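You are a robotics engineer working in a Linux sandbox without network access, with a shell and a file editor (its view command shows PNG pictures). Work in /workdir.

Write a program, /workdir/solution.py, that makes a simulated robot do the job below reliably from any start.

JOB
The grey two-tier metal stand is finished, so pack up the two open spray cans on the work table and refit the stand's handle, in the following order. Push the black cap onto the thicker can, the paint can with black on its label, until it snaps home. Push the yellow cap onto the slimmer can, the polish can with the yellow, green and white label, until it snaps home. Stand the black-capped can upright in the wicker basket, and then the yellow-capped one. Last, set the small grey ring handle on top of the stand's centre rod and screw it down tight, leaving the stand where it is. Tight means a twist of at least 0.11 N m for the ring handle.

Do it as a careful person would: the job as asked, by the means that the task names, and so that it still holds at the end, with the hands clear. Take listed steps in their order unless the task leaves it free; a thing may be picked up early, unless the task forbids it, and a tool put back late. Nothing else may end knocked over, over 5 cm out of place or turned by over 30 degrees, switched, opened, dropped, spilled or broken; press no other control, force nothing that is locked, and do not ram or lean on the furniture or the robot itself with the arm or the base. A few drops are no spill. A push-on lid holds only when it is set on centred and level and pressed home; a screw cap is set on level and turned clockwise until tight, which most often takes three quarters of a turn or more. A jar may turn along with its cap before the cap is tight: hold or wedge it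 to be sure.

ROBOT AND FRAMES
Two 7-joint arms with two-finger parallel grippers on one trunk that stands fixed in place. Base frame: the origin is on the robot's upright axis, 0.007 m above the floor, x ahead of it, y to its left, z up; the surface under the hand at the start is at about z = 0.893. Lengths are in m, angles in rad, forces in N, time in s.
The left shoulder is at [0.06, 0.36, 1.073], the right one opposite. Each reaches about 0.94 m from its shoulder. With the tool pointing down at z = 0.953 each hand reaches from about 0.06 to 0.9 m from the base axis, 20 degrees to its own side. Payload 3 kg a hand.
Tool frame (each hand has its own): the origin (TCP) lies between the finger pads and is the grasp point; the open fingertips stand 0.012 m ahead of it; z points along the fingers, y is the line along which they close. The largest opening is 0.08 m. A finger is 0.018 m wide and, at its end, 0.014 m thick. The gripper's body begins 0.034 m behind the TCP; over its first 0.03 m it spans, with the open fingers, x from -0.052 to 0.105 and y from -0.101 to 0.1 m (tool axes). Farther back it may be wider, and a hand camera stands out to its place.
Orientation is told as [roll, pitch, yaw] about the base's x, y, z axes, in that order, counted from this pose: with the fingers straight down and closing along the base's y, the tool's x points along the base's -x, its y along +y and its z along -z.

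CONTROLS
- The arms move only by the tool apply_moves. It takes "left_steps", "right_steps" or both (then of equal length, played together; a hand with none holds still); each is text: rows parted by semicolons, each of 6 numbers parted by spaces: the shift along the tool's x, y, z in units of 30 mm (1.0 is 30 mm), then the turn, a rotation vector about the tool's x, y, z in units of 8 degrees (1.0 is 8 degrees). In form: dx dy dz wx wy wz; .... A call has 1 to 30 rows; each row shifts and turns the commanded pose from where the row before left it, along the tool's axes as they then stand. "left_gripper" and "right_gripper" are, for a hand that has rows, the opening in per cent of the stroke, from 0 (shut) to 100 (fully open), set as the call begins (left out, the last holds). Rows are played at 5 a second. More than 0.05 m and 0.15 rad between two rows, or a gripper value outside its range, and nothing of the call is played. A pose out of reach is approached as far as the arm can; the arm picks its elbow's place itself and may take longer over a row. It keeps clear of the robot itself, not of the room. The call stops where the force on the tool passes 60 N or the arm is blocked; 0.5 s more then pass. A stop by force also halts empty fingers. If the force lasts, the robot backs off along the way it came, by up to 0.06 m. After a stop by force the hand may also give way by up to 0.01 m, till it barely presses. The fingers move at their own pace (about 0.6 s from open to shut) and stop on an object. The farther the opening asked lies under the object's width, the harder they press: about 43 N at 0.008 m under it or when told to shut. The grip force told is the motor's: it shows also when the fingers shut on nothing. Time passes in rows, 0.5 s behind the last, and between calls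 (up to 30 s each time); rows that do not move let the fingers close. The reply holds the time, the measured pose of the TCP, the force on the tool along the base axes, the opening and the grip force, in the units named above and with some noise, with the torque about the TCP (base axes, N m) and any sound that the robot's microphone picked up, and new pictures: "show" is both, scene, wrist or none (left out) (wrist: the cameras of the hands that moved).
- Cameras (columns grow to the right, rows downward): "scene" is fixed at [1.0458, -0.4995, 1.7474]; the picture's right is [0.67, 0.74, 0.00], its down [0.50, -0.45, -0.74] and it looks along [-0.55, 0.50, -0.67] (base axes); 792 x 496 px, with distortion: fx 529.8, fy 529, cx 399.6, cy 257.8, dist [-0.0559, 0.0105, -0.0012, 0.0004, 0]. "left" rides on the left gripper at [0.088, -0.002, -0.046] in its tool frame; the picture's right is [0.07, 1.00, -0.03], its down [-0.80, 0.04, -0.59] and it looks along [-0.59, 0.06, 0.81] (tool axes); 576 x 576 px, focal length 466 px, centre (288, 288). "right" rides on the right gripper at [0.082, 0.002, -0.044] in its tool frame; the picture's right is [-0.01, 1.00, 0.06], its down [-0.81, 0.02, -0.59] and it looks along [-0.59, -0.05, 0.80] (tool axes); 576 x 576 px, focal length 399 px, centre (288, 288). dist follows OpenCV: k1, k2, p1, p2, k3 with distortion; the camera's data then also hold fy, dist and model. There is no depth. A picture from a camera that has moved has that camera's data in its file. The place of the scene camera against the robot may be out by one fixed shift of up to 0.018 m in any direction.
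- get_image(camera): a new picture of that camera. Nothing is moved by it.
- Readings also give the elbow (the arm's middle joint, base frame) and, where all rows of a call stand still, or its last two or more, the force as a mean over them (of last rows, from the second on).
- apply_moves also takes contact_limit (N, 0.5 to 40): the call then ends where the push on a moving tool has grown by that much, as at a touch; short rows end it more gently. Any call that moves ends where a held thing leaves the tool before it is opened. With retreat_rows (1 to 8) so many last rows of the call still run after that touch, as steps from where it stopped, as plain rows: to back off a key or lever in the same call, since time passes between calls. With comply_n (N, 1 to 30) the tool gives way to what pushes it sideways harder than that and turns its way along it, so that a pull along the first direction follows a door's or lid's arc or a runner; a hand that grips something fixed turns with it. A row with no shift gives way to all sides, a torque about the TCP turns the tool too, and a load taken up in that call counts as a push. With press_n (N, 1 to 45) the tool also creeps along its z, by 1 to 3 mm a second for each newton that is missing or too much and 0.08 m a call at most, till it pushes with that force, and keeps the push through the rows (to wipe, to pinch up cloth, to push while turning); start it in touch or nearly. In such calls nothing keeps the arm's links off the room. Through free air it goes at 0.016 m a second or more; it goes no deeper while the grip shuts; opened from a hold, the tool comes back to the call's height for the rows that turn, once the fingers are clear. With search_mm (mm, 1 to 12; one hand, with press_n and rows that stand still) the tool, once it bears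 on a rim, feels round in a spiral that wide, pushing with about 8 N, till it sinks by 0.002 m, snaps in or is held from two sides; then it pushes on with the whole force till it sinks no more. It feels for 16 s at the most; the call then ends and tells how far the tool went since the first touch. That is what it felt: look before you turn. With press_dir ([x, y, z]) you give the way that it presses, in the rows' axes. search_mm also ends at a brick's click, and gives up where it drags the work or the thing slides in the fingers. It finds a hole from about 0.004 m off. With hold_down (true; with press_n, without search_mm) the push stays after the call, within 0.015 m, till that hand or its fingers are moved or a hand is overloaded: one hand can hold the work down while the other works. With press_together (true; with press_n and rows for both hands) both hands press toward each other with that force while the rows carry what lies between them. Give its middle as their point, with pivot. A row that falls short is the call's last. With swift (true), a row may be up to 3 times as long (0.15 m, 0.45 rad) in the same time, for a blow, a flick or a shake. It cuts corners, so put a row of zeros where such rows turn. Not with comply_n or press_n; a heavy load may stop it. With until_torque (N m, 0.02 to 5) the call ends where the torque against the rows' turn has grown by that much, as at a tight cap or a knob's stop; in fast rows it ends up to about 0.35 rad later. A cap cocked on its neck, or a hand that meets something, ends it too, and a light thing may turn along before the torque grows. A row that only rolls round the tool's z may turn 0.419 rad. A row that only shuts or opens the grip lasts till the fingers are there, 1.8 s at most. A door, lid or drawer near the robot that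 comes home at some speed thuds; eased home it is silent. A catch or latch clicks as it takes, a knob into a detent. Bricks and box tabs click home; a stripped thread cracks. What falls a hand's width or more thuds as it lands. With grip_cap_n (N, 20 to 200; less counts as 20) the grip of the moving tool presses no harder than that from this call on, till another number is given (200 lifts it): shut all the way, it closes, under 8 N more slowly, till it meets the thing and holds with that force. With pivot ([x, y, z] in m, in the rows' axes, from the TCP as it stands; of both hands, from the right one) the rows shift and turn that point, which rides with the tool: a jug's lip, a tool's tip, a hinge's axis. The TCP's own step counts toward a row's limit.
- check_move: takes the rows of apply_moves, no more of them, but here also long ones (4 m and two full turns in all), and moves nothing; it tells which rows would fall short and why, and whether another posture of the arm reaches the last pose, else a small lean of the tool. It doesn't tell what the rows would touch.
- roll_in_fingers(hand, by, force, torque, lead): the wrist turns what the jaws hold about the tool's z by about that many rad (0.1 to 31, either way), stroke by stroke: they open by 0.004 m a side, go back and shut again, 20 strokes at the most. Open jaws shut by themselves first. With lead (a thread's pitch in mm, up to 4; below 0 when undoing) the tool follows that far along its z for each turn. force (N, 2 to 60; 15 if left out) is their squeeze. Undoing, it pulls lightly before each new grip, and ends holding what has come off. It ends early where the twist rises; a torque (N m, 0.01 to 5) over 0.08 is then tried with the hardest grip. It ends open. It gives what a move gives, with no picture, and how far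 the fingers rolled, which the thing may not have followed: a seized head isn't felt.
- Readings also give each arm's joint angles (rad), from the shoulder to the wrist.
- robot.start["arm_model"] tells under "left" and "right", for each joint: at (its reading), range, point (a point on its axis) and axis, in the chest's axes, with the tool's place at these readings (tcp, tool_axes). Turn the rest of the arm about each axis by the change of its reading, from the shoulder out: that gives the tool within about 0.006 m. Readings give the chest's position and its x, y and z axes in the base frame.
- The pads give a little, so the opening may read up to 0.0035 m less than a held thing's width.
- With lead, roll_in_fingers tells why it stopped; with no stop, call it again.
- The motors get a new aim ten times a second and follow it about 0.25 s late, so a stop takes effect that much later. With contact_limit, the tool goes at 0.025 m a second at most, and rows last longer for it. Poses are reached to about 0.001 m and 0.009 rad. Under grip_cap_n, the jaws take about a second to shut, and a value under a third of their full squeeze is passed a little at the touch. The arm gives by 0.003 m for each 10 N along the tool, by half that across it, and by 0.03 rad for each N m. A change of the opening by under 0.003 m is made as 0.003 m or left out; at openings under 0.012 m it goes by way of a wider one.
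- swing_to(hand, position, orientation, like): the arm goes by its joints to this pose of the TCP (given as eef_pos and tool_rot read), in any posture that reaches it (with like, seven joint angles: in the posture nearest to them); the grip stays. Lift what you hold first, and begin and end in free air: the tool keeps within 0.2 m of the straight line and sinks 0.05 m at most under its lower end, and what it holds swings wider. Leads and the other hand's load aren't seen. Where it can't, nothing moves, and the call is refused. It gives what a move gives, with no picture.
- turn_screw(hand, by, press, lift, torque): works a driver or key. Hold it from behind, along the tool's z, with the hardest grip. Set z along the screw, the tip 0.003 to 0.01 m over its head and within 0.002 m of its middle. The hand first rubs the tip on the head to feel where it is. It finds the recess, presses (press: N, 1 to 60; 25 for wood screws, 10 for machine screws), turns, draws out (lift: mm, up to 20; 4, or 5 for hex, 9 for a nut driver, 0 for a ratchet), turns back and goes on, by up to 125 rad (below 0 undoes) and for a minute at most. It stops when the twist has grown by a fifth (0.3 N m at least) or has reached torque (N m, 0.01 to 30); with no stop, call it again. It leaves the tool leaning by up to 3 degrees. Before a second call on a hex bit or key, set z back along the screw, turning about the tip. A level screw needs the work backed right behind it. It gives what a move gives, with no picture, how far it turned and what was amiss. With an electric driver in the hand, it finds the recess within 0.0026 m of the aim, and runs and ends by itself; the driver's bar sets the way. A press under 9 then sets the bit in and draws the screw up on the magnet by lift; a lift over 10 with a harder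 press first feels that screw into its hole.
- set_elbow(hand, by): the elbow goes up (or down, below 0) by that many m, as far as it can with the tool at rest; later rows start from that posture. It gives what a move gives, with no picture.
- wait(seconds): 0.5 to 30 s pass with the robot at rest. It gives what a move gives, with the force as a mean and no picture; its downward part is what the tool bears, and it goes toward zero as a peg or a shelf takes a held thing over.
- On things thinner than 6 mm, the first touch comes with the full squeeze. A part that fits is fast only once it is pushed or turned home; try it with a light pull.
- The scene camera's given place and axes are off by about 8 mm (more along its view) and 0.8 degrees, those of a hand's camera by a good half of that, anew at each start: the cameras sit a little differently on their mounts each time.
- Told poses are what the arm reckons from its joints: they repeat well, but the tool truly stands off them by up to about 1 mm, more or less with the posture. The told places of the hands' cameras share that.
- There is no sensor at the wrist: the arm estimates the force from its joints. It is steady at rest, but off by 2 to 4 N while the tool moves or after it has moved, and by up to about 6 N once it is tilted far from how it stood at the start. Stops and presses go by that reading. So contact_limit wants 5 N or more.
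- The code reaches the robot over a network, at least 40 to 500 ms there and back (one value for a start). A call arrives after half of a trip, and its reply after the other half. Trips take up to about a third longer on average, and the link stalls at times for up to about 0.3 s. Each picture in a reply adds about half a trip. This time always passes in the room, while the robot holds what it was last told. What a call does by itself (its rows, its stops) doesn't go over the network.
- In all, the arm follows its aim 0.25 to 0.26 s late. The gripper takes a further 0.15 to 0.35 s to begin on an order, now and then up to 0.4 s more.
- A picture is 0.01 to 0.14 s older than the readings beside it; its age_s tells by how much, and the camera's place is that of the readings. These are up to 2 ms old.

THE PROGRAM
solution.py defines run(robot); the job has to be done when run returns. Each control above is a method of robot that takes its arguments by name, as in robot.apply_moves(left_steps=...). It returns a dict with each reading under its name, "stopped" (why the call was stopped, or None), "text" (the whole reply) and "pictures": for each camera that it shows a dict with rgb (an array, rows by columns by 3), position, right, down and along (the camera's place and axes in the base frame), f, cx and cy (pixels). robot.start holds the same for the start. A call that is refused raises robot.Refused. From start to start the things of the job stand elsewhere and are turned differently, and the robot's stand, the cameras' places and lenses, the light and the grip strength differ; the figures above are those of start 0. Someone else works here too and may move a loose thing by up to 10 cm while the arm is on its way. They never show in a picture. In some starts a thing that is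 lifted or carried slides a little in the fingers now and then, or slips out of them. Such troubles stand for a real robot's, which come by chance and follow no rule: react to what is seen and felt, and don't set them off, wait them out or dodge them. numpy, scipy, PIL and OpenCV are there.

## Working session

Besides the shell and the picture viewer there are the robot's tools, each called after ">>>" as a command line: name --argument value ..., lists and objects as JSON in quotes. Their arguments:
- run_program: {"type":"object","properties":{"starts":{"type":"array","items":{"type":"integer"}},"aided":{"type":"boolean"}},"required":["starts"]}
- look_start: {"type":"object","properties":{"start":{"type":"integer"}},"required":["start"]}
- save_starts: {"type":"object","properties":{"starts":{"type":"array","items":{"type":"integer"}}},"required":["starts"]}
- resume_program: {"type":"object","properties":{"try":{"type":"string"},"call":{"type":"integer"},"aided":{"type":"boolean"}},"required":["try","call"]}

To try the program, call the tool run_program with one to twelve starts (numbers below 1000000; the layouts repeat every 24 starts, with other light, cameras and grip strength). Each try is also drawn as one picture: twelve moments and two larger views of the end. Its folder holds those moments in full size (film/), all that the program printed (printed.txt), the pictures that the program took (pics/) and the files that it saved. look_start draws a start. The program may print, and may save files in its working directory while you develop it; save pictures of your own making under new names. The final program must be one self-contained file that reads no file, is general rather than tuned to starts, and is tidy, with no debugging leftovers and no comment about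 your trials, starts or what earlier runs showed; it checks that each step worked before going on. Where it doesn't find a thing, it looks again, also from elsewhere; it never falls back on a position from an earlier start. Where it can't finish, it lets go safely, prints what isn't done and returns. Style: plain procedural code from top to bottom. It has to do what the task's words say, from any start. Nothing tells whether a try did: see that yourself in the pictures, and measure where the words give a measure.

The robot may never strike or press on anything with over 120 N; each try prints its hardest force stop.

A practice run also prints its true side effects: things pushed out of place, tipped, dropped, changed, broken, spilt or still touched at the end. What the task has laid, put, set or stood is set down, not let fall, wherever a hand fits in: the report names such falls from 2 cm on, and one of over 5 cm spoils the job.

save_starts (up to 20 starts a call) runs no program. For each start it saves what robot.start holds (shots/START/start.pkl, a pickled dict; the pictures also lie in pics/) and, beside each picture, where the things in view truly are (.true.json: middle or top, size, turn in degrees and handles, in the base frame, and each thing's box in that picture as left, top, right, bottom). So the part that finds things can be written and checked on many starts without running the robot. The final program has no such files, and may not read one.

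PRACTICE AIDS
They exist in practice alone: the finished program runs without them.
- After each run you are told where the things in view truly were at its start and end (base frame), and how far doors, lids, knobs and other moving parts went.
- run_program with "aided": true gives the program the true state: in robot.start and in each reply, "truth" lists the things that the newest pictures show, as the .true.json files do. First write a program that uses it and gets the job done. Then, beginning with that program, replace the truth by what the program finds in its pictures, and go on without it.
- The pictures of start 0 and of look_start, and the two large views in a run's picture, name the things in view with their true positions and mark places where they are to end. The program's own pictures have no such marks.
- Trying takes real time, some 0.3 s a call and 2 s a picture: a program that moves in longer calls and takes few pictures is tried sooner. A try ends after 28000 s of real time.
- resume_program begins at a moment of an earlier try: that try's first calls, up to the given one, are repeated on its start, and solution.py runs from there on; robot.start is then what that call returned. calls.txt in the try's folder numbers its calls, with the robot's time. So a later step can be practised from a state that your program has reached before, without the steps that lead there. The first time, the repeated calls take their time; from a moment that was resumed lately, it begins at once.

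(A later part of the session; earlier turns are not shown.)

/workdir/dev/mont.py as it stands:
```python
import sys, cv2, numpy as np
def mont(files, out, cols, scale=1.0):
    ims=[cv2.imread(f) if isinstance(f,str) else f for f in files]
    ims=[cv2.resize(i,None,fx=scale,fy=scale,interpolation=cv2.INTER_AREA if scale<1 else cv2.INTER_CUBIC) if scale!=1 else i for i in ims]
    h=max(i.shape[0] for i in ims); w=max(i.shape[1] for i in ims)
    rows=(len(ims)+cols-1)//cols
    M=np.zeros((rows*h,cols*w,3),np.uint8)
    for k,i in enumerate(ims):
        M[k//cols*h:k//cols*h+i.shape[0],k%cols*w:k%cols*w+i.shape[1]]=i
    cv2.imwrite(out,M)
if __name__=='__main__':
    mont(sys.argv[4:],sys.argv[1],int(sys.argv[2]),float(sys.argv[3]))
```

```bash
cd /workdir && cat parts/50_look.py parts/60_handle.py
```

```text
# ---------------------------------------------------------------- looking

# Poses high above the table from which the two cameras see all of it: x, y, height, lean ahead, spin.
SURVEY = {"left": [(0.36, 0.4, 0.52, -0.1, 0.0), (0.5, 0.44, 0.52, 0.0, -1.2), (0.66, 0.32, 0.49, 0.7, -3.0),
                   (0.6, 0.12, 0.48, 0.3, -0.8), (0.42, 0.05, 0.48, 0.0, 0.9)],
          "right": [(0.4, -0.1, 0.48, 0.0, 0.7), (0.6, -0.55, 0.5, 0.35, 1.5), (0.64, -0.36, 0.48, 0.75, 2.9),
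                    (0.4, -0.52, 0.52, -0.1, 0.0), (0.46, -0.26, 0.5, -0.15, -0.8)]}


def high_pose(x, y, height, lean, spin):
    return np.array([x, y, WORLD["table"] + height]), oriented([0, -lean, 0], spin)


def park(hand):
    rest = high_pose(0.34, 1.15 * shoulder(hand)[1], 0.5, 0.0, 0.0)
    if np.linalg.norm(pose(hand)[0] - rest[0]) > 0.02:
        travel(hand, [[rest]])


def look(*hands):
    """Views from these hands as they stand, at rest."""
    pictures = play({hand: still(1) for hand in hands}, show="wrist")["pictures"]
    return [make_view(hand, pictures[hand]) for hand in hands]


def past_load(view):
    """The view without the pixels that the thing in its own hand covers."""
    view = dict(view, open=view["open"].copy())
    if view["hand"] in STATE["held"]:
        load = held_thing(view["hand"])
        points = whole_outline(load, view)[0]
        cover(view, to_base(load, points + 0.002 * unit(points - points.mean(axis=0))))
    return view


def point_camera(hand, target, eyes):
    """Bring the camera to the handiest of these places, facing target."""
    poses = [tool_for(STATE["mount"][hand], {"position": eye, "axes": frame(target - eye, heading(roll))})
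             for eye in eyes for roll in np.arange(0.1, 6.3, np.pi / 6)]
    gaps, spares = margins(hand, poses, loaded_hand(hand), all_but())
    costs = effort(hand, poses) + [np.linalg.norm(at[0] - pose(hand)[0]) for at in poses]
    travel(hand, [[poses[k]] for k in np.argsort(costs) if gaps[k] > 0.035 and spares[k] > 0.005])


def watch(hand, target, distances=(0.3, 0.38, 0.46, 0.56), slopes=(0.35, 0.6)):
    """Bring the camera of the other hand to where it sees target from the side."""
    towards = bearing(shoulder(other_hand(hand)) - target)
    point_camera(other_hand(hand), target, [target + away * unit(heading(towards + angle) + slope * UP)
                                            for angle in (-0.5, -0.25, 0.0, 0.25, 0.5)
                                            for away in distances for slope in slopes])


def survey():
    """Views of the whole table from both hands."""
    views = []
    for stops in zip(SURVEY["left"], SURVEY["right"]):
        rows = {hand: rows_through(hand, [high_pose(*stop)], 0.04, 0.14) + still(1) for hand, stop in zip(HANDS, stops)}
        reply = play(rows, show="wrist")
        if reply["stopped"]:
            raise RuntimeError("the look round the table was stopped: %s" % reply["stopped"])
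        views += [make_view(hand, reply["pictures"][hand]) for hand in HANDS]
    return views


def remember(thing):
    WORLD["things"][thing["name"]] = thing
    WORLD["lost"].pop(thing["name"], None)
    return thing


def lose(name):
    WORLD["lost"][name] = WORLD["things"].pop(name)


def first_look():
    """Measure the table and the cameras, and find the things of the job and the paint tin."""
    views = [make_view(hand, STATE["reading"]["pictures"][hand]) for hand in HANDS] + survey()
    if not calibrate(views):
        raise RuntimeError("the table's height could not be measured")
    for view in views[-2:]:
        STATE["mount"][view["hand"]] = in_frame({key: view[key] for key in ("position", "axes")}, pose(view["hand"]))
    basket = find_basket(views)
    if basket:
        remember(basket)
    for name in ("stand", "tin", "yellow can", "black can", "yellow cap", "black cap", "ring"):
        can = WORLD["things"].get(name.replace("cap", "can"))
        found = find_standing(name, views, scale=can["scale"] if can else 1.0 if name == "stand" else None)
        if found and found[0]["merit"] > 0.55:
            remember(found[0])


def refit(thing, views):
    """The thing fitted anew near its known pose, or None if the views don't show it there."""
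    reaches = (0.003, 0.002, 0.002, 0.0015) if thing["name"] == "ring" else (0.005, 0.004, 0.003, 0.002)
    fitted = fit_outline(thing, views, SLIDE + SPIN, reaches)
    fitted["merit"] = backing(fitted, 1)
    return fitted if fitted["merit"] > 0.4 else None


def confirm(name, views):
    """See that a thing is where it is thought to be, or give up the step."""
    thing = refit(known(name), views)
    if not thing:
        lose(name)
        raise RuntimeError("the %s is not where it should be" % name)
    return remember(thing)


def known(name):
    if name not in WORLD["things"]:
        raise RuntimeError("the %s was not found" % name)
    return WORLD["things"][name]


def measure_basket():
    """Look down into the basket from over its corners, which shows how it leans."""
    basket = known("basket")
    middle, views = to_base(basket, UP * 0.12), []
    for corner in ((1, 1), (1, -1), (-1, -1), (-1, 1)):
        offset = basket["axes"] @ np.append(np.multiply(corner, 0.1), 0)
        inward = heading(bearing(shoulder("right") - middle))
        eyes = [middle + offset + UP * height + inward * nearer for height in (0.34, 0.4) for nearer in (0.03, 0.08)]
        point_camera("right", middle, eyes)
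        views += look("right")
    basket = find_basket(views)
    if not basket:
        raise RuntimeError("the basket was not found")
    return remember(basket)


# ---------------------------------------------------------------- taking and setting down

WIDE_OPEN = 0.08
LOOSE = ("black can", "yellow can", "black capped can", "yellow capped can", "black cap", "yellow cap")


def axis_grips(thing, tilts, share=0.5):
    """How a can or cap lies in a hand that leans from its axis by each of these angles (degrees).

    The fingers hold it as near to this share of its height as they can; tilts that the palm forbids are left out.
    """
    alone, grips = make_thing(thing["name"], np.zeros(3), scale=thing["scale"]), []
    spots = list(itertools.product(np.linspace(*SHAPES[thing["name"]]["grip"], 40) * thing["scale"][2],
                                   np.arange(0, 0.0065, 0.001)))
    spots.sort(key=lambda spot: abs(spot[0] - share * size_of(thing, "height")) + 4 * spot[1])
    for tilt in np.radians(tilts):
        axes = oriented([0, -tilt, 0], 0.0)
        poses = [backed((UP * height, axes), back) for height, back in spots]
        clear = distance_to(alone, placed(PALM, poses)[..., :3]).min(axis=1) > 0.002
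        if clear.any():
            grips.append(dict(in_frame(alone, poses[clear.argmax()]), opening=WIDE_OPEN,
                              width=2 * size_of(thing, "radius")))
    return grips


def side_grips(can):
    """The grip on a capped can's body, just under its cap, that keeps the wrist highest."""
    return axis_grips(can, range(-66, -91, -2), 1.0)[:1]


def spun(thing, count=36):
    """A round thing in the poses that look the same."""
    return [dict(thing, axes=thing["axes"] @ turn(UP * 2 * np.pi * k / count)) for k in range(count)]


def ways_to_hold(hand, grip, places, things):
    """Costs and poses, cheapest first, in which the open hand fits round a thing at any of these places."""
    poses = [tool_for(grip, place) for place in places]
    reached = [k for k in np.flatnonzero(arm_shape(hand, poses)[2] > 0) if poses[k][1][2, 2] < 0.1] if poses else []
    if not reached:
        return []
    poses, costs = [poses[k] for k in reached], np.array([places[k].get("cost", 0.0) for k in reached])
    near = [step for at in poses for step in (at, backed(at, 0.04), backed(at, 0.08), shifted(at, UP * 0.03))]
    room = margins(hand, near, hand_balls(grip["opening"]), things, False)
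    gaps, spares = np.reshape(room, (2, -1, 4)).min(axis=2)
    costs += effort(hand, poses) + np.interp(gaps, (0.005, 0.014, 0.03), (1.3, 0.4, 0))
    return [(costs[k], poses[k]) for k in np.argsort(costs) if gaps[k] > 0.005 and spares[k] > 0]


def grip_plans(grips, starts, goals, hands=HANDS, besides=()):
    """Ways to take a thing so that it can be brought to one of the goals, cheapest first."""
    plans = []
    for grip, hand in itertools.product(grips, hands):
        picks = ways_to_hold(hand, grip, starts, all_but(grip["name"]))
        for later, _ in ways_to_hold(hand, grip, goals if picks else [], all_but(grip["name"], *besides))[:1]:
            plans += [{"cost": cost + later, "hand": hand, "grip": grip, "pose": at} for cost, at in picks[:4]]
    return sorted(plans, key=lambda plan: plan["cost"])


def free_spots(thing, reach=0.72, count=6):
    """Places on the bare table near a thing and within this reach of the right shoulder, best first.

    They have room round them and, if it can be, lie off the right arm's way to the other cans.
    """
    nearest = np.percentile(WORLD["bare"][:, 0], 3) + 0.05
    spots = level_grid((nearest, -0.4), (0.85, 0.2), 0.02, WORLD["table"]).reshape(-1, 3)
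    spots = spots[np.linalg.norm(spots[:, None] - WORLD["bare"], axis=2).min(axis=1) < 0.04]
    room, in_the_way = np.full(len(spots), 0.14), np.zeros(len(spots))
    for other in all_but(thing["name"]):
        for height in (0.0, 0.08, 0.13):
            room = np.minimum(room, distance_to(other, spots + UP * height) + 0.03 * (size_of(other, "height") < 0.07))
        if "can" in other["name"]:
            wrist = other["position"] + 0.2 * heading(bearing(shoulder("right") - other["position"]))
            in_the_way += np.maximum(0.16 - np.linalg.norm(spots - wrist, axis=1), 0)
    stretch = np.maximum(np.linalg.norm((spots - shoulder("right"))[:, :2], axis=1) - reach, 0)
    chosen = []
    for k in np.argsort(2 * stretch + in_the_way + 0.3 * np.linalg.norm(spots - thing["position"], axis=1) - room):
        if room[k] > 0.075 and all(np.linalg.norm(spots[k] - spot) > 0.07 for spot in chosen):
            chosen.append(spots[k])
    return chosen[:count]


def let_go(hand, opening=WIDE_OPEN, distance=0.08):
    """Open the hand and draw it back; what it held is taken to stay where it is."""
    if hand in STATE["held"]:
        remember(held_thing(hand))
        del STATE["held"][hand]
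    set_fingers(hand, opening)
    move(hand, backed(pose(hand), 0.02), step=0.005)
    move(hand, backed(pose(hand), distance - 0.02), step=0.015)


def take(name, plans):
    """Take and lift a thing by the first plan that can be reached, after a last look at it; gives the hand."""
    if not plans:
        raise RuntimeError("no hand can get at the %s" % name)
    hand = plans[0]["hand"]
    plans = [plan for plan in plans if plan["hand"] == hand]
    park(other_hand(hand))
    if read(hand, "width") < WIDE_OPEN - 0.005:
        set_fingers(hand, WIDE_OPEN)
    plan = plans[travel(hand, [[backed(plan["pose"], 0.085), plan["pose"]] for plan in plans])]
    at, grip = tool_for(in_frame(known(name), plan["pose"]), confirm(name, look(hand))), plan["grip"]
    go(hand, backed(at, 0.07), step=0.01, **{hand + "_gripper": 100 * grip["opening"] / WIDE_OPEN})
    go(hand, at, step=0.01, contact_limit=8)
    width = set_fingers(hand, 0.0)
    if not -0.01 < width - grip["width"] < 0.004 or width < 0.003:
        let_go(hand, grip["opening"])
        lose(name)
        raise RuntimeError("the fingers did not close on the %s as they should" % name)
    del WORLD["things"][name]
    STATE["held"][hand] = dict(grip, width=width)
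    go(hand, shifted(at, UP * 0.014), step=0.005)
    return hand


def measure_load(hand, views):
    """See whether the can or cap has slid in the fingers, and if so how it lies there now."""
    held, at = STATE["held"][hand], pose(hand)
    views, down = [in_frame(view, at) for view in views], -UP @ at[1]
    guesses = [from_frame(held, (down * slid, turn([0, swing, 0])))
               for slid in np.arange(0, 0.035, 0.002) for swing in (0.0, -0.1, 0.1)]
    seen = fit_best(guesses, views, (0, 2), (0.003, 0.003, 0.002, 0.002))
    seen = fit_outline(seen, views, (0, 2, 4), (0.002, 0.002, 0.0015))
    spot = -held["position"] @ held["axes"] / held["scale"]
    slid = np.linalg.norm(to_base(seen, spot)) + 0.03 * np.linalg.norm(turn_between(held["axes"], seen["axes"]))
    if backing(seen, 1) > 0.35 and slid > 0.004:
        STATE["held"][hand] = seen
    return seen


def touch_down(hand, at, beyond=0.006):
    """Lower the hand gently to a pose and a little beyond; tells how far above that pose it met something."""
    for _ in range(3):
        stopped = None
        if pose(hand)[0][2] > at[0][2] + 0.016:
            stopped = move(hand, shifted(at, UP * 0.012), step=0.01, contact_limit=6)["stopped"]
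        stopped = stopped or move(hand, shifted(at, -UP * beyond), step=0.002, contact_limit=6)["stopped"]
        check_load(hand)
        if not stopped or pose(hand)[0][2] < at[0][2] + 0.004 or read(hand, "contact_force")[2] > 5:
            break
    return pose(hand)[0][2] - at[0][2] if stopped else -np.inf


def hover(hand, places, height, besides=()):
    """Carry the load to this height over the handiest of the places; gives the tool's pose for that place."""
    ways = [at for _, at in ways_to_hold(hand, STATE["held"][hand], places, all_but(*besides))]
    return ways[travel(hand, [[shifted(at, UP * height), at] for at in ways])]


def set_down(hand, places):
    """Set the load on the table at one of these places, let go, and see that it stays."""
    name, opening = STATE["held"][hand]["name"], STATE["held"][hand]["opening"]
    at = hover(hand, places, 0.014)
    goal = from_frame(STATE["held"][hand], at)
    if touch_down(hand, at) < -0.006:
        raise RuntimeError("the %s found nothing to rest on" % name)
    let_go(hand, opening)
    remember(goal)
    confirm(name, look(hand))


def upright_places(thing, spots):
    return [place for rank, spot in enumerate(spots)
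            for place in spun(dict(thing, position=spot, axes=np.eye(3), cost=0.3 * rank))]


def any_grips(thing):
    return axis_grips(thing, (-90, -82, -75, -68, -60, -45, -30, 0, 30, 45, 60), 0.72 if "can" in thing["name"] else 0.5)


def ways_to_move(name):
    thing = known(name)
    return grip_plans(any_grips(thing), spun(thing), spun(thing))


def helpful_move(names, planner):
    """Plans to stand one of these things on a free spot that leaves the planner a way; each has its "places"."""
    for thing in [WORLD["things"][name] for name in names if name in WORLD["things"]]:
        spots = []
        for spot in free_spots(thing):
            remember(dict(thing, position=spot, axes=np.eye(3)))
            if len(spots) < 3 and planner():
                spots.append(spot)
        remember(thing)
        places = upright_places(thing, spots)
        plans = grip_plans(any_grips(thing), spun(thing), places) if places else []
        if plans:
            return [dict(plan, places=places) for plan in plans]
    return []


def make_room(planner, name):
    """The planner's plans for a step with the named thing; if it has none, that or another is moved first."""
    neighbours = [other for other in LOOSE if other != name]
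    for _ in range(2):
        plans = planner()
        moves = [] if plans else helpful_move([name] + neighbours, planner)
        if not plans and not moves and not ways_to_move(name):
            moves = helpful_move(neighbours, lambda: ways_to_move(name))
        if not moves:
            return plans
        set_down(take(moves[0]["grip"]["name"], moves), moves[0]["places"])
    return planner()
```

```bash
cd /workdir && cat parts/70_cans.py parts/80_ring.py parts/90_job.py; cat dev/trace.py dev/mk.sh dev/l.sh
```

```text
# ---------------------------------------------------------------- the cans

def seated_cap(colour):
    """The cap as it sits on its can."""
    can = known(colour + " can")
    rise = (SHAPES[colour + " capped can"]["height"] - SHAPES[colour + " cap"]["height"]) * can["scale"][2]
    return make_thing(colour + " cap", can["position"] + UP * rise, scale=can["scale"])


def capping_plans(colour):
    cap, over = known(colour + " cap"), seated_cap(colour)
    over["position"] += UP * 0.04
    return grip_plans(axis_grips(cap, (0, 15, 30, -30, -45, -60), 0.45), spun(cap), spun(over),
                      besides=(colour + " can",))


def could_be_packed(colour):
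    """Whether the right hand, once the caps are on, can take this can by its body from where it stands."""
    can = dict(known(colour + " can"), name=colour + " capped can")
    things = all_but(colour + " can", "black cap", "yellow cap", "black capped can")
    return any(cost < 1.8 for grip in side_grips(can) for cost, _ in ways_to_hold("right", grip, spun(can), things))


def fetch_cap(colour):
    """Take the cap, first bringing its can or something in the way to a better place if need be; gives the hand."""
    plans = make_room(lambda: capping_plans(colour) if could_be_packed(colour) else [], colour + " can")
    return take(colour + " cap", plans or make_room(lambda: capping_plans(colour), colour + " can"))


def set_cap_on(colour):
    """Set the cap loosely on its can."""
    hand = holder(colour + " cap") or fetch_cap(colour)
    hover(hand, spun(seated_cap(colour)), 0.07, (colour + " can",))
    watch(hand, seated_cap(colour)["position"])
    views = look(*HANDS)
    measure_load(hand, views)
    confirm(colour + " can", [past_load(view) for view in views])
    at = tool_for(STATE["held"][hand], dict(seated_cap(colour), axes=frame(UP, held_thing(hand)["axes"][:, 0])))
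    go(hand, shifted(at, UP * 0.04), step=0.01)
    if abs(touch_down(hand, at)) > 0.007:
        raise RuntimeError("the %s cap did not go onto its can" % colour)
    del STATE["held"][hand]
    let_go(hand)
    remember(dict(WORLD["things"].pop(colour + " can"), name=colour + " capped can"))
    confirm(colour + " capped can", look(hand))
    return hand


def press(hand, force, rows, **options):
    return play({hand: rows}, press_n=force, press_dir=(-UP @ pose(hand)[1]).tolist(), **options)


def fingertip_grips(can):
    """How a capped can lies under shut fingers whose lowest edge rests on the middle of its cap."""
    alone, grips = make_thing(can["name"], np.zeros(3), scale=can["scale"]), []
    for tilt in np.radians((0, 15, 30, -30, -45, -60)):
        axes = oriented([0, -tilt, 0], 0.0)
        tip = np.array([0.007 * np.sign(tilt), 0, 0.012])
        grips.append(dict(in_frame(alone, (UP * size_of(can, "height") - axes @ tip, axes)), opening=0.0))
    return grips


def snap_cap(colour, hand):
    """Push on the cap with shut fingers till it snaps home."""
    can = known(colour + " capped can")
    ways = [way for grip in fingertip_grips(can) for way in ways_to_hold(hand, grip, spun(can), all_but(can["name"]))[:3]]
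    ways = [at for _, at in sorted(ways, key=lambda way: way[0])]
    set_fingers(hand, 0.0)
    at = ways[travel(hand, [[shifted(at, UP * 0.02), at] for at in ways])]
    if abs(touch_down(hand, at, 0.008)) < 0.008:
        press(hand, 45, still(12))
    move(hand, shifted(pose(hand), UP * 0.045), step=0.005)
    set_fingers(hand, WIDE_OPEN)


def cap_can(colour):
    snap_cap(colour, set_cap_on(colour))


def basket_places(can):
    """How a can may be set on the basket's floor, if need be leaning a little to keep the wrist off the rim.

    The middle line and the lower side of the floor are liked best.
    """
    basket, radius, places = known("basket"), size_of(can, "radius"), []
    free = BASKET_CORE * basket["scale"][:2] - radius
    for along, across in itertools.product((-0.85, -0.6, 0.6, 0.85), (-0.7, -0.35, 0.0, 0.35, 0.7)):
        offset = basket["axes"] @ np.append(free * [along, across], 0.008)
        foot = basket["position"] + offset
        if all(distance_to(thing, foot + UP * 0.05) > radius + 0.03 for thing in all_but("basket", can["name"])):
            places += [dict(way, position=foot + UP * lean * radius, axes=way["axes"] @ turn([0, -lean, 0]),
                            cost=0.2 * abs(across) + 30 * offset[2] + 7 * lean)
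                       for way in spun(dict(can, axes=basket["axes"]), 24) for lean in (0.0, 0.05, 0.1)]
    return places


def pack_can(colour):
    name, hand = colour + " capped can", "right"
    if not holder(name):
        park("left")
        measure_basket()
        can = known(name)
        take(name, grip_plans(side_grips(can), spun(can), basket_places(can), (hand,)))
    at = hover(hand, basket_places(STATE["held"][hand]), 0.1)
    goal = from_frame(STATE["held"][hand], at)
    watch(hand, goal["position"] + UP * 0.15, (0.42, 0.5, 0.58, 0.66), (0.5, 0.8))
    views = look("left")
    measure_load(hand, views)
    at = tool_for(STATE["held"][hand], dict(goal, axes=frame(goal["axes"][:, 2], held_thing(hand)["axes"][:, 0])))
    if abs(touch_down(hand, at, 0.015)) > 0.015:
        raise RuntimeError("the %s did not come to stand on the basket's floor" % name)
    let_go(hand)
    remember(dict(known(name), axes=known("basket")["axes"]))
    confirm(name, look(hand))


# ---------------------------------------------------------------- the ring handle

HUB_OPENING, WIRE_OPENING = 0.036, 0.024
# How the ring lies in the hand that pinches the top of its loop, with the hub pointing along the fingers.
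PINCHED = {"position": np.array([0.0, 0.0, RING_RADIUS - 0.002]), "axes": frame([0, 1, 0], UP)}


def flat_grip(spot, direction, opening, width):
    """How the ring lies in a hand that took it from above at this spot, with the fingertips just off the table."""
    ring = flat_ring((0, 0), 0.0)
    position = np.append(to_base(ring, spot)[:2], ring["position"][2] + 0.008)
    return dict(in_frame(ring, (position, frame(-UP, heading(direction)))), opening=opening, width=width)


def hub_grip():
    return flat_grip(np.array([0.038, 0, 0]), 0.0, HUB_OPENING, 0.016)


def hub_plans(ring):
    return grip_plans([hub_grip()], [ring], [ring], ("right",))


def lay_ring_ready():
    """Take the ring by its wire and lay it where the right hand has room to take its hub."""
    ring = known("ring")
    places = [flat_ring(spot, angle) for spot in free_spots(ring, 0.68, 2) for angle in np.arange(0, 6.2, np.pi / 8)]
    places = [dict(place, cost=plan["cost"]) for place in places for plan in hub_plans(place)]
    grips = [flat_grip(RING_RADIUS * heading(angle), angle + side * np.pi / 2, WIRE_OPENING, 0.007)
             for angle in np.radians(np.arange(60, 301, 15)) for side in (-1, 1)]
    set_down(take("ring", grip_plans(grips, [ring], places)), places)


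def measure_ring(hand, views):
    """See from both hands how the ring lies in the one that holds it."""
    held, at = STATE["held"][hand], pose(hand)
    views, down = [in_frame(view, at) for view in views], -UP @ at[1]
    guesses = [from_frame(held, (down * slid, turn([0, swing, 0])))
               for slid in np.arange(0, 0.015, 0.002) for swing in sorted(np.arange(-0.6, 0.61, 0.06), key=abs)]
    seen = fit_best(guesses, views, SLIDE + RISE + TILT + SPIN, (0.003, 0.002, 0.002, 0.0015, 0.0015))
    if backing(seen, 1) < 0.3:
        raise RuntimeError("the ring can't be made out in the %s hand" % hand)
    STATE["held"][hand] = seen
    return held_thing(hand)


def hand_over():
    """The right hand shows the ring by its hub, and the left pinches the top of its loop."""
    places = [(np.array([x, y, WORLD["table"] + height]), frame([0, 1, -1], [0, -1, -1]))
              for height in (0.2, 0.26, 0.32) for x in (0.43, 0.37, 0.5) for y in (-0.05, 0.0, -0.1)]
    pinches = [tool_for(PINCHED, from_frame(STATE["held"]["right"], at)) for at in places]
    rooms = [margins(hand, poses, hand_balls(0.04), all_but(), False)
             for hand, ats in (("right", places), ("left", pinches)) for poses in (ats, [backed(at, 0.08) for at in ats])]
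    good = np.all([(gaps > 0.025) & (spares > 0) for gaps, spares in rooms], axis=0)
    travel("right", [[at] for at, fine in zip(places, good) if fine])
    set_fingers("left", 0.04)
    travel("left", [[backed(tool_for(PINCHED, held_thing("right")), 0.09)]])
    at = tool_for(PINCHED, measure_ring("right", look(*HANDS)))
    go("left", backed(at, 0.04), step=0.015)
    go("left", at, step=0.01, contact_limit=10)
    width = set_fingers("left", 0.0)
    if not 0.003 < width < 0.01:
        let_go("left", 0.04)
        raise RuntimeError("the left hand missed the ring")
    STATE["held"]["left"] = dict(STATE["held"].pop("right"), width=width, **PINCHED)
    let_go("right", HUB_OPENING, 0.1)
    measure_ring("left", look(*HANDS))


def on_rod(hand):
    """The tool's pose that sets the ring's hub upright on the stand's rod."""
    ring = held_thing(hand)
    flat = unit(ring["axes"][:, 2] * [1, 1, 0])
    top = to_base(known("stand"), UP * SHAPES["stand"]["height"])
    return tool_for(STATE["held"][hand], {"position": top + UP * HUB_END, "axes": frame(flat, -UP)})


def set_ring_on():
    hand = "left"
    top = to_base(known("stand"), UP * SHAPES["stand"]["height"])
    outward = bearing(top - shoulder(hand))
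    poses = [(top + UP * (HUB_END + RING_RADIUS + 0.02), oriented([0, 0, 0], outward + spin)) for spin in (1.0, 0.5, 0.0)]
    travel(hand, [[at] for at in poses])
    towards = bearing(shoulder("right") - top)
    point_camera("right", top + UP * 0.02, [top + heading(towards + angle) * away + UP * height
                                            for angle in (-0.4, 0, 0.4) for away in (0.26, 0.32, 0.4) for height in (0.1, 0.16)])
    views = look(*HANDS)
    measure_ring(hand, views)
    stand = refit(known("stand"), views)
    if not stand:
        lose("stand")
        raise RuntimeError("the stand is not where it was")
    remember(stand)
    at = on_rod(hand)
    go(hand, shifted(at, UP * 0.01), step=0.005, sweep=0.05)
    if touch_down(hand, at, 0.005) < -0.005:
        raise RuntimeError("the ring missed the rod")
    look(*HANDS)


def roll(hand, angle, sweep, **options):
    """Turn the tool clockwise about the stand's rod; gives how far it turned."""
    start, axis = pose(hand), known("stand")["position"]
    stops = [(axis + turn(-UP * part) @ (start[0] - axis), turn(-UP * part) @ start[1])
             for part in np.linspace(0, angle, int(abs(angle) / sweep) + 2)[1:]]
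    move(hand, *stops, sweep=1.0, **options)
    return lean_and_spin(hand, *start)[1] - lean_and_spin(hand, *pose(hand))[1]


def screw_ring():
    hand = "left"
    for stroke in range(8):
        press(hand, 15, still(4))
        turned = roll(hand, np.pi, 0.11, press_n=15, until_torque=0.25)
        stopped = STATE["reading"]["stopped"]
        if stopped:
            roll(hand, 0.3, 0.03, press_n=15, until_torque=0.25)
        press(hand, 1, still(6))
        if stopped:
            break
        set_fingers(hand, 0.08)
        roll(hand, -np.pi, 0.14)
        set_fingers(hand, 0.0)
    del STATE["held"][hand]
    let_go(hand, distance=0.03)
    look(*HANDS)


def fit_ring():
    if not holder("ring"):
        if not any(plan["cost"] < 2.0 for plan in hub_plans(known("ring"))):
            lay_ring_ready()
        take("ring", hub_plans(known("ring")))
    if holder("ring") == "right":
        hand_over()
    set_ring_on()
    screw_ring()


# ---------------------------------------------------------------- the job

def run(robot):
    STATE.update(robot=robot, reading=robot.start)
    STATE["model"] = {hand: {key: np.array(value) for key, value in robot.start["arm_model"][hand].items()}
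                      for hand in HANDS}
    first_look()
    for colour in ("black", "yellow"):
        cap_can(colour)
    for colour in ("black", "yellow"):
        pack_can(colour)
    fit_ring()
    for hand in HANDS:
        park(hand)


# ================= dev tracing (not part of the final program)
import pickle as _pk, time as _tm, traceback as _tb, sys as _sys, re as _re
_LOG=open('log.txt','w'); _N={'call':0,'pic':0,'truth':{}}
np.set_printoptions(precision=4,suppress=True,linewidth=220)
def _log(*a): print(*a,file=_LOG,flush=True)
def _f(v,k=1000): return '['+' '.join('%.0f'%(x*k) for x in np.ravel(v))+']'
def _g(v,k=1000): return '['+' '.join('%.1f'%(x*k) for x in np.ravel(v))+']'
def _truths(r):
    T={}
    for t in r.get('truth',[]) or []:
        n=t['name']
        if n=='lid': n='black cap' if t['size'][2]/t['size'][0]<0.85 else 'yellow cap'
        if 'top' in t: n='floor'
        T[{'spray can':'black can','furniture polish can':'yellow can','two-tier stand':'stand','wicker basket':'basket','ring handle':'ring','white paint lid':'tin'}.get(n,n)]=t
    return T
def _who():
    f=_sys._getframe(2); names=[]
    while f and f.f_code.co_name!='run':
        if f.f_code.co_name not in('play','move','act','w','<listcomp>'): names.append(f.f_code.co_name)
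        f=f.f_back
    return '<'.join(names[:3])
_act=act
def act(control,**a):
    r=_act(control,**a); _N['call']+=1
    hs=[h for h in HANDS if h+'_steps' in a or a.get('hand')==h] or list(STATE['held']) or ['right']
    extra=[l.split(';')[0].replace('stopped in row','STOP').replace('the force on the tool changed by as much as was asked','touch')[:150] if l.startswith('stopped') else l[:150] for l in r['text'].split('\n') if not l.startswith(('left_','right_','chest','t:')) and 'joints allow' not in l]
    if r.get('pictures'):
        _N['truth'].update(_truths(r)); _N['pic']+=1
        _pk.dump({'reading':r,'world':WORLD,'state':{k:v for k,v in STATE.items() if k not in('robot','reading')}},open('p%03d.pkl'%_N['call'],'wb'))
    for h in hs[-1:] if len(hs)>1 else hs:
        _log('%3d t%.0f %s %s'%(_N['call'],r['t'],_who(),h[0]),_f(r[h+'_eef_pos']),_f(r[h+'_tool_rot'],57.3),'F',_f(r[h+'_contact_force'],1),'Tz%.2f w%.1f'%(r[h+'_wrist_torque'][2],1000*r[h+'_width']),'q',_f(r[h+'_joint angles'],10),*extra)
    return r
def _err(th):
    n=th['name'].replace('capped ',''); t=_N['truth'].get(n)
    if not t: return ''
    if n=='basket': return 'err'+_g(to_base(th,UP*0.008)-_N['truth']['floor']['top'])+' tilt %.1f/%s'%(np.degrees(np.arccos(th['axes'][2,2])),t['tilt'])
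    c=to_base(th,np.array([0.0065,0,0]) if n=='ring' else UP*SHAPES[n]['height']/2)
    return 'err'+_g(c-t['centre'])+' tilt %.1f/%s'%(np.degrees(np.arccos(np.clip(-th['axes'][2,0] if n=='ring' else th['axes'][2,2],-1,1))),t['tilt'])
def _desc(th): return 'None' if not th else '%s %s m%.2f s%.3f %s'%(th['name'],_f(th['position']),th.get('merit',-1),th['scale'][2],_err(th))
def _wrap(name,after):
    if name not in globals(): return
    f=globals()[name]
    def w(*a,**k):
        t=_tm.process_time(); r=f(*a,**k); s=after(r,*a); t=_tm.process_time()-t
        if s or t>3: _log('      %s:'%name,s,'(%.1fs)'%t if t>1 else '')
        return r
    globals()[name]=w
_wrap('remember',lambda r,*a:'' if _sys._getframe(2).f_code.co_name=='helpful_move' else _desc(r))
_wrap('backing',lambda r,th,*a:'%s %.2f'%(th['name'],r) if r<0.5 and _sys._getframe(2).f_code.co_name=='refit' else '')
def _reach(r,*a):
    _N['call']+=1
    return '' if r else 'NO'
_wrap('in_reach',_reach)
_wrap('route',lambda r,*a:'' if r else 'NO')
_take=take
def take(name,plans):
    _log('      take',name,*['%s c%.1f t%.0f'%(p['hand'][0],p['cost'],np.degrees(np.arccos(-p['pose'][1][2,2]-1e-12))*-np.sign(p['pose'][1][2,0])) for p in plans[:2]])
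    return _take(name,plans)
def _held(r,hand,*a):
    h=STATE['held'][hand]; q=r if r['name']!='ring' else h
    return '%s %s sup %s | '%('USED' if q is h else '',_g(q['position']),np.round(q.get('support',0),2))+_desc(from_frame(q,pose(hand)))
_wrap('measure_load',_held); _wrap('measure_ring',_held)
_run=run
def run(robot):
    _N['truth'].update(_truths(robot.start))
    try: _run(robot)
    except RuntimeError as e: _log('ERROR',e); print(e)
    except Exception: _log(_tb.format_exc()[-900:]); print(_tb.format_exc()[-150:])
    _log('cpu %.0f'%_tm.process_time())
#!/bin/bash
cd /workdir; cat parts/*.py dev/trace.py "$@" > solution.py; python3 -m py_compile solution.py
#!/bin/bash
# usage: l.sh rundir [from [to]] : compact log
d=$(ls -d /workdir/runs/*$1 | tail -1)
awk -v a=${2:-0} -v b=${3:-9999} '{ if ($1 ~ /^[0-9]+$/) n=$1; if (n>=a && n<=b) print }' $d/log.txt | if [ -z "$Q" ]; then sed 's/ q \[[^]]*\]//'; else cat; fi | sed 's/^ *//; s/-0\([] ]\)/0\1/g' | grep -v "${X:-^$}"
```

```bash
cd /workdir && sed -n 76,125p parts/20_shapes.py; cat dev/pv.py dev/tr.py dev/ed.py dev/resume.py; ls runs; du -sh runs; df -h . | tail -1
```

```text
def tone_weights(thing):
    return np.array(SHAPES[thing["name"]].get("tones", (1.7, 1.2, 1.2, 0)), np.float32)


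def to_base(thing, points):
    return thing["position"] + (points * thing["scale"]) @ thing["axes"].T


def part_outline(part, eye):
    """Points and tangents of a part's silhouette and creases as seen from eye, in the part's axes."""
    radius, height, normal, core = part["radius"], part["height"], part["normal"], part["core"]
    offset = normal[:, 1] * (eye[2] - height[:-1]) - normal[:, 0] * radius[:-1]
    points, tangents = [], []
    for k in range(1, len(radius) - 1):
        extent = radius[k] + np.hypot(*core)
        angle = np.linspace(-np.pi, np.pi, int(np.clip(extent * 1600, 14, 80)), endpoint=False)
        around = extent * np.column_stack([np.cos(angle), np.sin(angle), 0 * angle])
        inner = np.clip(around, np.append(-core, 0), np.append(core, 0))
        outward = unit(around - inner)
        before, after = (normal[j, 0] * np.sum(outward * (eye - inner), axis=1) + offset[j] > 0 for j in (k - 1, k))
        shown = (before != after) | (part["crease"][k] & before)
        points.append((inner + radius[k] * outward + height[k] * UP)[shown])
        tangents.append(outward[shown][:, [1, 0, 2]] * [-1, 1, 0])
    away = np.hypot(*eye[:2]) * (not core.any())
    for k in np.flatnonzero(np.abs(offset) < np.abs(normal[:, 0]) * away):
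        for side in (-1, 1):
            outward = heading(bearing(eye) + side * np.arccos(-offset[k] / (normal[k, 0] * away)))
            start, end = (outward * radius[j] + UP * height[j] for j in (k, k + 1))
            count = int(np.linalg.norm(end - start) / np.clip(radius[k] / 5, 0.002, 0.004))
            points.append(start + np.outer((np.arange(count) + 0.5) / max(count, 1), end - start))
            tangents.append(np.tile(unit(end - start), (count, 1)))
    return np.vstack(points), np.vstack(tangents)


def whole_outline(thing, view):
    """The outline's points in the thing's axes, their pixels, and their normals in the picture."""
    eye = (view["position"] - thing["position"]) @ thing["axes"] / thing["scale"]
    pieces = [[half @ part["axes"].T for half in part_outline(part, eye @ part["axes"])]
              for part in SHAPES[thing["name"]]["parts"]]
    points, tangents = (np.vstack(half) for half in zip(*pieces))
    pixels = project(view, to_base(thing, points))
    along = unit(project(view, to_base(thing, points + 0.001 * tangents)) - pixels)
    return points, pixels, along[:, ::-1] * [1, -1]


def outline(thing, view):
    """The part of the outline that lies in the picture, and its share of the whole."""
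    points, pixels, normals = whole_outline(thing, view)
    seen = sample(view["open"], pixels) > 0.99
    return points[seen], pixels[seen], normals[seen], seen.mean()
# usage: pv.py rundir cols scale call[:hand] ...   draws the pictures of those calls with the outlines of the known things
from data import *
def restore(d,n):
    p=pickle.load(open('%s/p%03d.pkl'%(d,n),'rb')); WORLD.update(p['world']); STATE.update(p['state'],reading=p['reading'])
    return {h:make_view(h,q) for h,q in p['reading']['pictures'].items() if h in HANDS}
def rundir(s): return sorted(glob.glob('/workdir/runs/*%s'%s))[-1]
def over(v,things,tag=''):
    im=np.ascontiguousarray(v['rgb'][...,::-1]); im=np.clip(im*min(2.5,110/im.mean()),0,255).astype(np.uint8)
    cv2.drawContours(im,cv2.findContours((v['open']<0.5).astype(np.uint8),cv2.RETR_LIST,cv2.CHAIN_APPROX_NONE)[0],-1,(0,255,0),1)
    for th in things:
        for q in outline(th,v)[1]: cv2.circle(im,tuple(q.round().astype(int).tolist()),2,(0,0,255),-1)
    im=np.ascontiguousarray(im[::-1,::-1]); cv2.putText(im,tag,(5,565),0,0.9,(0,255,0),2); return im
if __name__=='__main__':
    ims=[]; d=rundir(sys.argv[1])
    for a in sys.argv[4:]:
        if 'start' in a: d=rundir(a); continue
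        n,_,hh=a.partition(':')
        for h,v in restore(d,int(n)).items():
            if h.startswith(hh): ims.append(over(v,list(WORLD['things'].values())+[held_thing(k) for k in STATE['held']],a+h[0]))
    mont(ims,'/workdir/tmp/a.png',int(sys.argv[2]),float(sys.argv[3]))
# usage: tr.py run name... : the true poses at each picture
from pv import *
last=None
for f in sorted(glob.glob(rundir(sys.argv[1])+'/p*.pkl')):
    r=pickle.load(open(f,'rb'))['reading']; T=truths([r])
    s=' | '.join('%s %s y%s t%s'%(n,np.round(1e3*np.array(T[n].get('centre',T[n].get('top')))).astype(int),T[n].get('yaw'),T[n].get('tilt')) for n in sys.argv[2:] if n in T)
    if s and s!=last: print(f[-7:-4],'t%.0f'%r['t'],s); last=s
def sub(p,a,b,n=1):
    p=_p(p); s=open(p).read(); assert a in s,(p,a); open(p,'w').write(s.replace(a,b) if n==0 else s.replace(a,b,n))
def cut(p,a,b,new):
    p=_p(p); s=open(p).read(); i=s.index(a); j=s.index(b,i+1) if b else len(s); open(p,'w').write(s[:i]+new+s[j:])
def _p(p):
    import glob
    return glob.glob('/workdir/parts/%s_*.py'%p)[0] if isinstance(p,int) else p
# usage: resume.py rundir picture-call  -> writes tmp/state.py that restores WORLD/STATE as of that picture
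import sys,glob,pickle,base64,zlib
d=sorted(glob.glob('/workdir/runs/*%s'%sys.argv[1]))[-1]
p=pickle.load(open('%s/p%03d.pkl'%(d,int(sys.argv[2])),'rb'))
b=base64.b64encode(zlib.compress(pickle.dumps((p['world'],p['state']))))
open('/workdir/tmp/state.py','w').write('''
def _restore(robot):
    import base64,zlib
    w,s=_pk.loads(zlib.decompress(base64.b64decode(%r)))
    WORLD.update(w); STATE.update(s,robot=robot,reading=robot.start)
def _t(*names,cam='right'):
    T=_truths(STATE['robot'].get_image(camera=cam))
    _log('         TRUE',*['%%s %%s tilt %%s yaw %%s'%%(n,_f(T[n]['centre']),T[n]['tilt'],T[n]['yaw']) for n in names if n in T])
    return T
'''%b)
012_start1
012_start10
013_start0
013_start1
013_start10
013_start11
013_start2
013_start3
013_start4
013_start5
013_start6
013_start7
013_start8
013_start9
014_start36
014_start37
014_start38
014_start39
014_start40
014_start41
014_start42
014_start43
014_start44
014_start45
014_start46
014_start47
019_start36
019_start44
019_start47
023_start47
024_start38
024_start44
024_start47
024_start6
1.1G	runs
/dev/vda        252G  2.6G   79G   4% /
```

```bash
cd /workdir && X='park' dev/l.sh 024_start6 150 230 | cut -c1-170; ls runs/024_start6/p*.pkl | tail -8
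```

```text
150 t327 look<take<take r [505 179 1002] [0 0 83] F [-1 0 0] Tz-0.10 w79.5
remember: ring [475 186 910] m0.90 s1.000 err[-2.0 2.7 -0.1] tilt 95.0/95 
151 t329 go<take<take r [501 182 988] [0 0 83] F [0 -1 -1] Tz0.00 w24.5
152 t332 go<take<take r [500 182 918] [0 0 83] F [1 0 0] Tz-0.12 w24.5
153 t333 set_fingers<take<take r [501 182 918] [0 0 83] F [1 0 0] Tz-0.09 w6.5
154 t334 go<take<take r [501 182 932] [0 0 83] F [1 0 -2] Tz-0.08 w6.5
156 t339 go<travel<hover r [552 120 931] [0 0 -150] F [-1 0 0] Tz-0.07 w6.5
157 t342 touch_down<set_down<lay_ring_ready r [553 119 918] [0 0 -150] F [0 0 0] Tz-0.07 w6.5 STOP 10 (right hand): touch
158 t343 check_load<touch_down<set_down r [552 119 918] [0 0 -150] F [-1 0 0] Tz-0.07 w6.5
remember: ring [563 99 910] m-1.00 s1.000 err[91.4 -94.2 -0.2] tilt 94.9/95 
159 t344 set_fingers<let_go<set_down r [552 119 918] [0 0 -150] F [1 0 -1] Tz-0.07 w23.5
160 t346 let_go<set_down<lay_ring_ready r [552 119 937] [0 0 -150] F [0 0 0] Tz0.10 w23.5
161 t347 let_go<set_down<lay_ring_ready r [552 119 997] [0 0 -150] F [1 0 -1] Tz-0.11 w23.5
remember: ring [563 100 910] m-1.00 s1.000 err[90.5 -93.5 -0.1] tilt 95.0/95 
162 t348 look<set_down<lay_ring_ready r [552 119 997] [0 0 -150] F [1 0 -1] Tz-0.11 w23.5
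remember: ring [561 99 910] m0.83 s1.000 err[-2.1 0.9 -0.1] tilt 95.0/95 
take ring r c0.3 t0
163 t349 set_fingers<take<take r [552 119 998] [0 0 -150] F [1 1 0] Tz-0.04 w80.0
165 t354 go<travel<take r [560 61 1002] [0 0 87] F [1 1 0] Tz0.01 w80.0
166 t355 look<take<take r [560 61 1002] [0 0 87] F [0 1 0] Tz-0.01 w80.0
remember: ring [562 101 910] m0.85 s1.000 err[-1.4 2.3 -0.1] tilt 95.0/95 
167 t356 go<take<take r [562 61 988] [0 0 87] F [1 -1 0] Tz-0.10 w36.5
168 t360 go<take<take r [562 62 917] [0 0 87] F [0 0 1] Tz-0.20 w36.5
169 t361 set_fingers<take<take r [562 62 917] [0 0 87] F [1 0 0] Tz-0.22 w14.3
170 t362 go<take<take r [561 62 932] [0 0 87] F [0 0 0] Tz-0.18 w14.3
172 t366 go<travel<hand_over r [431 -51 1105] [0 -45 90] F [-1 -1 1] Tz-0.16 w14.3
173 t367 set_fingers<hand_over<fit_ring l [340 414 1406] [0 0 0] F [2 0 0] Tz0.05 w40.0
175 t374 go<travel<hand_over l [424 92 1210] [46 -8 -172] F [0 0 1] Tz-0.17 w40.0
176 t375 go<travel<hand_over l [430 70 1197] [50 0 -180] F [0 0 0] Tz-0.04 w40.0
177 t376 look<hand_over<fit_ring r [432 -51 1104] [0 -45 90] F [0 -1 -1] Tz-0.10 w14.3
measure_ring: USED [-40.5 -3.3 7.8] sup [0.65 0.03] | ring [434 -16 1128] m-1.00 s1.000 err[2.8 4.3 2.4] tilt 49.7/50 (1.0s)
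178 t378 go<hand_over<fit_ring l [434 32 1169] [50 1 179] F [2 -1 1] Tz-0.14 w40.0
179 t381 go<hand_over<fit_ring l [433 1 1143] [49 1 179] F [2 0 0] Tz-0.27 w40.0
180 t382 set_fingers<hand_over<fit_ring l [433 1 1143] [49 1 179] F [2 0 0] Tz-0.28 w5.3
181 t383 set_fingers<let_go<hand_over r [432 -51 1104] [0 -45 90] F [0 -1 0] Tz-0.18 w36.2
182 t385 let_go<hand_over<fit_ring r [432 -66 1119] [0 -45 90] F [1 -1 -1] Tz-0.20 w36.2
183 t387 let_go<hand_over<fit_ring r [432 -122 1175] [0 -45 90] F [0 -1 0] Tz-0.15 w36.2
184 t388 look<hand_over<fit_ring r [432 -122 1175] [0 -45 90] F [0 -1 0] Tz-0.17 w36.2
measure_ring: USED [-3.7 -0.3 24.9] sup [0.44 0.62] | ring [430 -17 1126] m-1.00 s1.000 err[-0.8 2.7 1.0] tilt 50.5/50 (1.2s)
186 t396 go<travel<set_ring_on l [399 128 1222] [-16 -14 -41] F [0 2 0] Tz-0.02 w5.3
187 t402 go<travel<set_ring_on l [446 380 1289] [0 0 60] F [1 0 1] Tz-0.01 w5.3
189 t405 go<travel<point_camera r [406 81 1379] [-20 -32 106] F [0 0 0] Tz-0.17 w36.2
190 t406 look<set_ring_on<fit_ring r [406 80 1379] [-20 -33 106] F [0 -1 0] Tz-0.16 w36.2
measure_ring: USED [4.9 0.0 24.6] sup [0.28 0.57] | ring [444 376 1264] m-1.00 s1.000 err[-4.6 -8.9 3.4] tilt 25.9/1 (1.2s)
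remember: stand [446 379 905] m0.92 s1.000 err[1.1 -0.5 -0.1] tilt 0.0/0 
191 t410 go<set_ring_on<fit_ring l [443 374 1281] [0 -26 60] F [-1 2 -2] Tz-0.01 w5.3
192 t412 touch_down<set_ring_on<fit_ring l [443 374 1267] [0 -26 60] F [-3 2 -2] Tz-0.01 w5.3
ERROR the ring missed the rod
cpu 54
runs/024_start6/p138.pkl
runs/024_start6/p145.pkl
runs/024_start6/p150.pkl
runs/024_start6/p162.pkl
runs/024_start6/p166.pkl
runs/024_start6/p177.pkl
runs/024_start6/p184.pkl
runs/024_start6/p190.pkl
```

```bash
cd /workdir/dev && cat data.py | head -40; python3 pv.py 024_start6 4 0.62 177 184 190 024_start47 $(ls ../runs/024_start47/p*.pkl | tail -3 | head -1 | sed 's/.*p\([0-9]*\).pkl/\1/'); ls ../runs/024_start47/p*.pkl | tail -7
```

```text
import pickle,glob,sys,os,numpy as np,time,cv2
sys.path.insert(0,'/workdir/dev')
from mont import mont
np.set_printoptions(precision=4,suppress=True,linewidth=200)
def src(upto='99'):
    return [f for f in sorted(glob.glob('/workdir/parts/*.py')) if os.path.basename(f)[:2]<=upto]
for f in src(): exec(compile(open(f).read(),f,'exec'))
STARTS=list(range(12))+list(range(36,48))
def truths(out):
    T={}
    for t in sum([o.get('truth',[]) for o in out],[]):
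        n=t['name']
        if n=='lid': n='black cap' if t['size'][2]/t['size'][0]<0.85 else 'yellow cap'
        if 'top' in t: n='floor'
        T[{'spray can':'black can','furniture polish can':'yellow can','two-tier stand':'stand','wicker basket':'basket','ring handle':'ring','white paint lid':'tin'}.get(n,n)]=t
    return T
def load(i,cal=True,n=6):
    out=pickle.load(open(glob.glob('/workdir/runs/01[34]_start%d/survey.pkl'%i)[0],'rb'))
    WORLD.update(table=0.9,errors={h:np.zeros(13) for h in HANDS},things={},grey={},lost={})
    STATE['model']={h:{k:np.array(v) for k,v in out[0]['arm_model'][h].items()} for h in HANDS}
    if cal: WORLD.update({k:v for k,v in pickle.load(open('/workdir/tmp/cal%d.pkl'%i,'rb')).items() if k in('table','errors')})
    V=[]
    for o in out[:n]:
        STATE['reading']=o; V+=[make_view(h,o['pictures'][h]) for h in HANDS]
    return V,truths(out),out
def crop(v,X,half,scale=3,pts=None,cols=None):
    c=project(v,np.array(X,float)); M=np.array([[scale,0,(half-c[0])*scale],[0,scale,(half-c[1])*scale]])
    im=cv2.warpAffine(np.clip(v['rgb'][:,:,::-1],0,255).astype(np.uint8),M,(int(2*half*scale),)*2,flags=cv2.INTER_CUBIC)
    if pts is not None:
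        for k,q in enumerate(project(v,pts)): cv2.circle(im,tuple(np.round(M@np.r_[q,1]).astype(int).tolist()),1,(0,0,255) if cols is None else cols[k],-1)
    return np.ascontiguousarray(im[::-1,::-1])
def true_thing(T,n,Z):
    t=T[n]; c=np.array(t['centre'])
    if n=='ring':
        a=unit(heading(np.radians(t['yaw']+90))+UP*0.087)
        return make_thing(n,np.r_[(c-0.0065*a)[:2],Z+0.0058],frame(np.cross(a,np.cross(UP,a)),a))
    sc=1.0 if n in('stand','tin') else T[n.replace('cap','can')]['size'][2]/SHAPES[n.replace('cap','can')]['height']
    return make_thing(n,[c[0],c[1],Z],scale=sc)
def draw(th,v,px=260):
    pts,pix,nor,share=outline(th,v)
../runs/024_start47/p139.pkl
../runs/024_start47/p145.pkl
../runs/024_start47/p156.pkl
../runs/024_start47/p163.pkl
../runs/024_start47/p169.pkl
../runs/024_start47/p173.pkl
../runs/024_start47/p205.pkl
```

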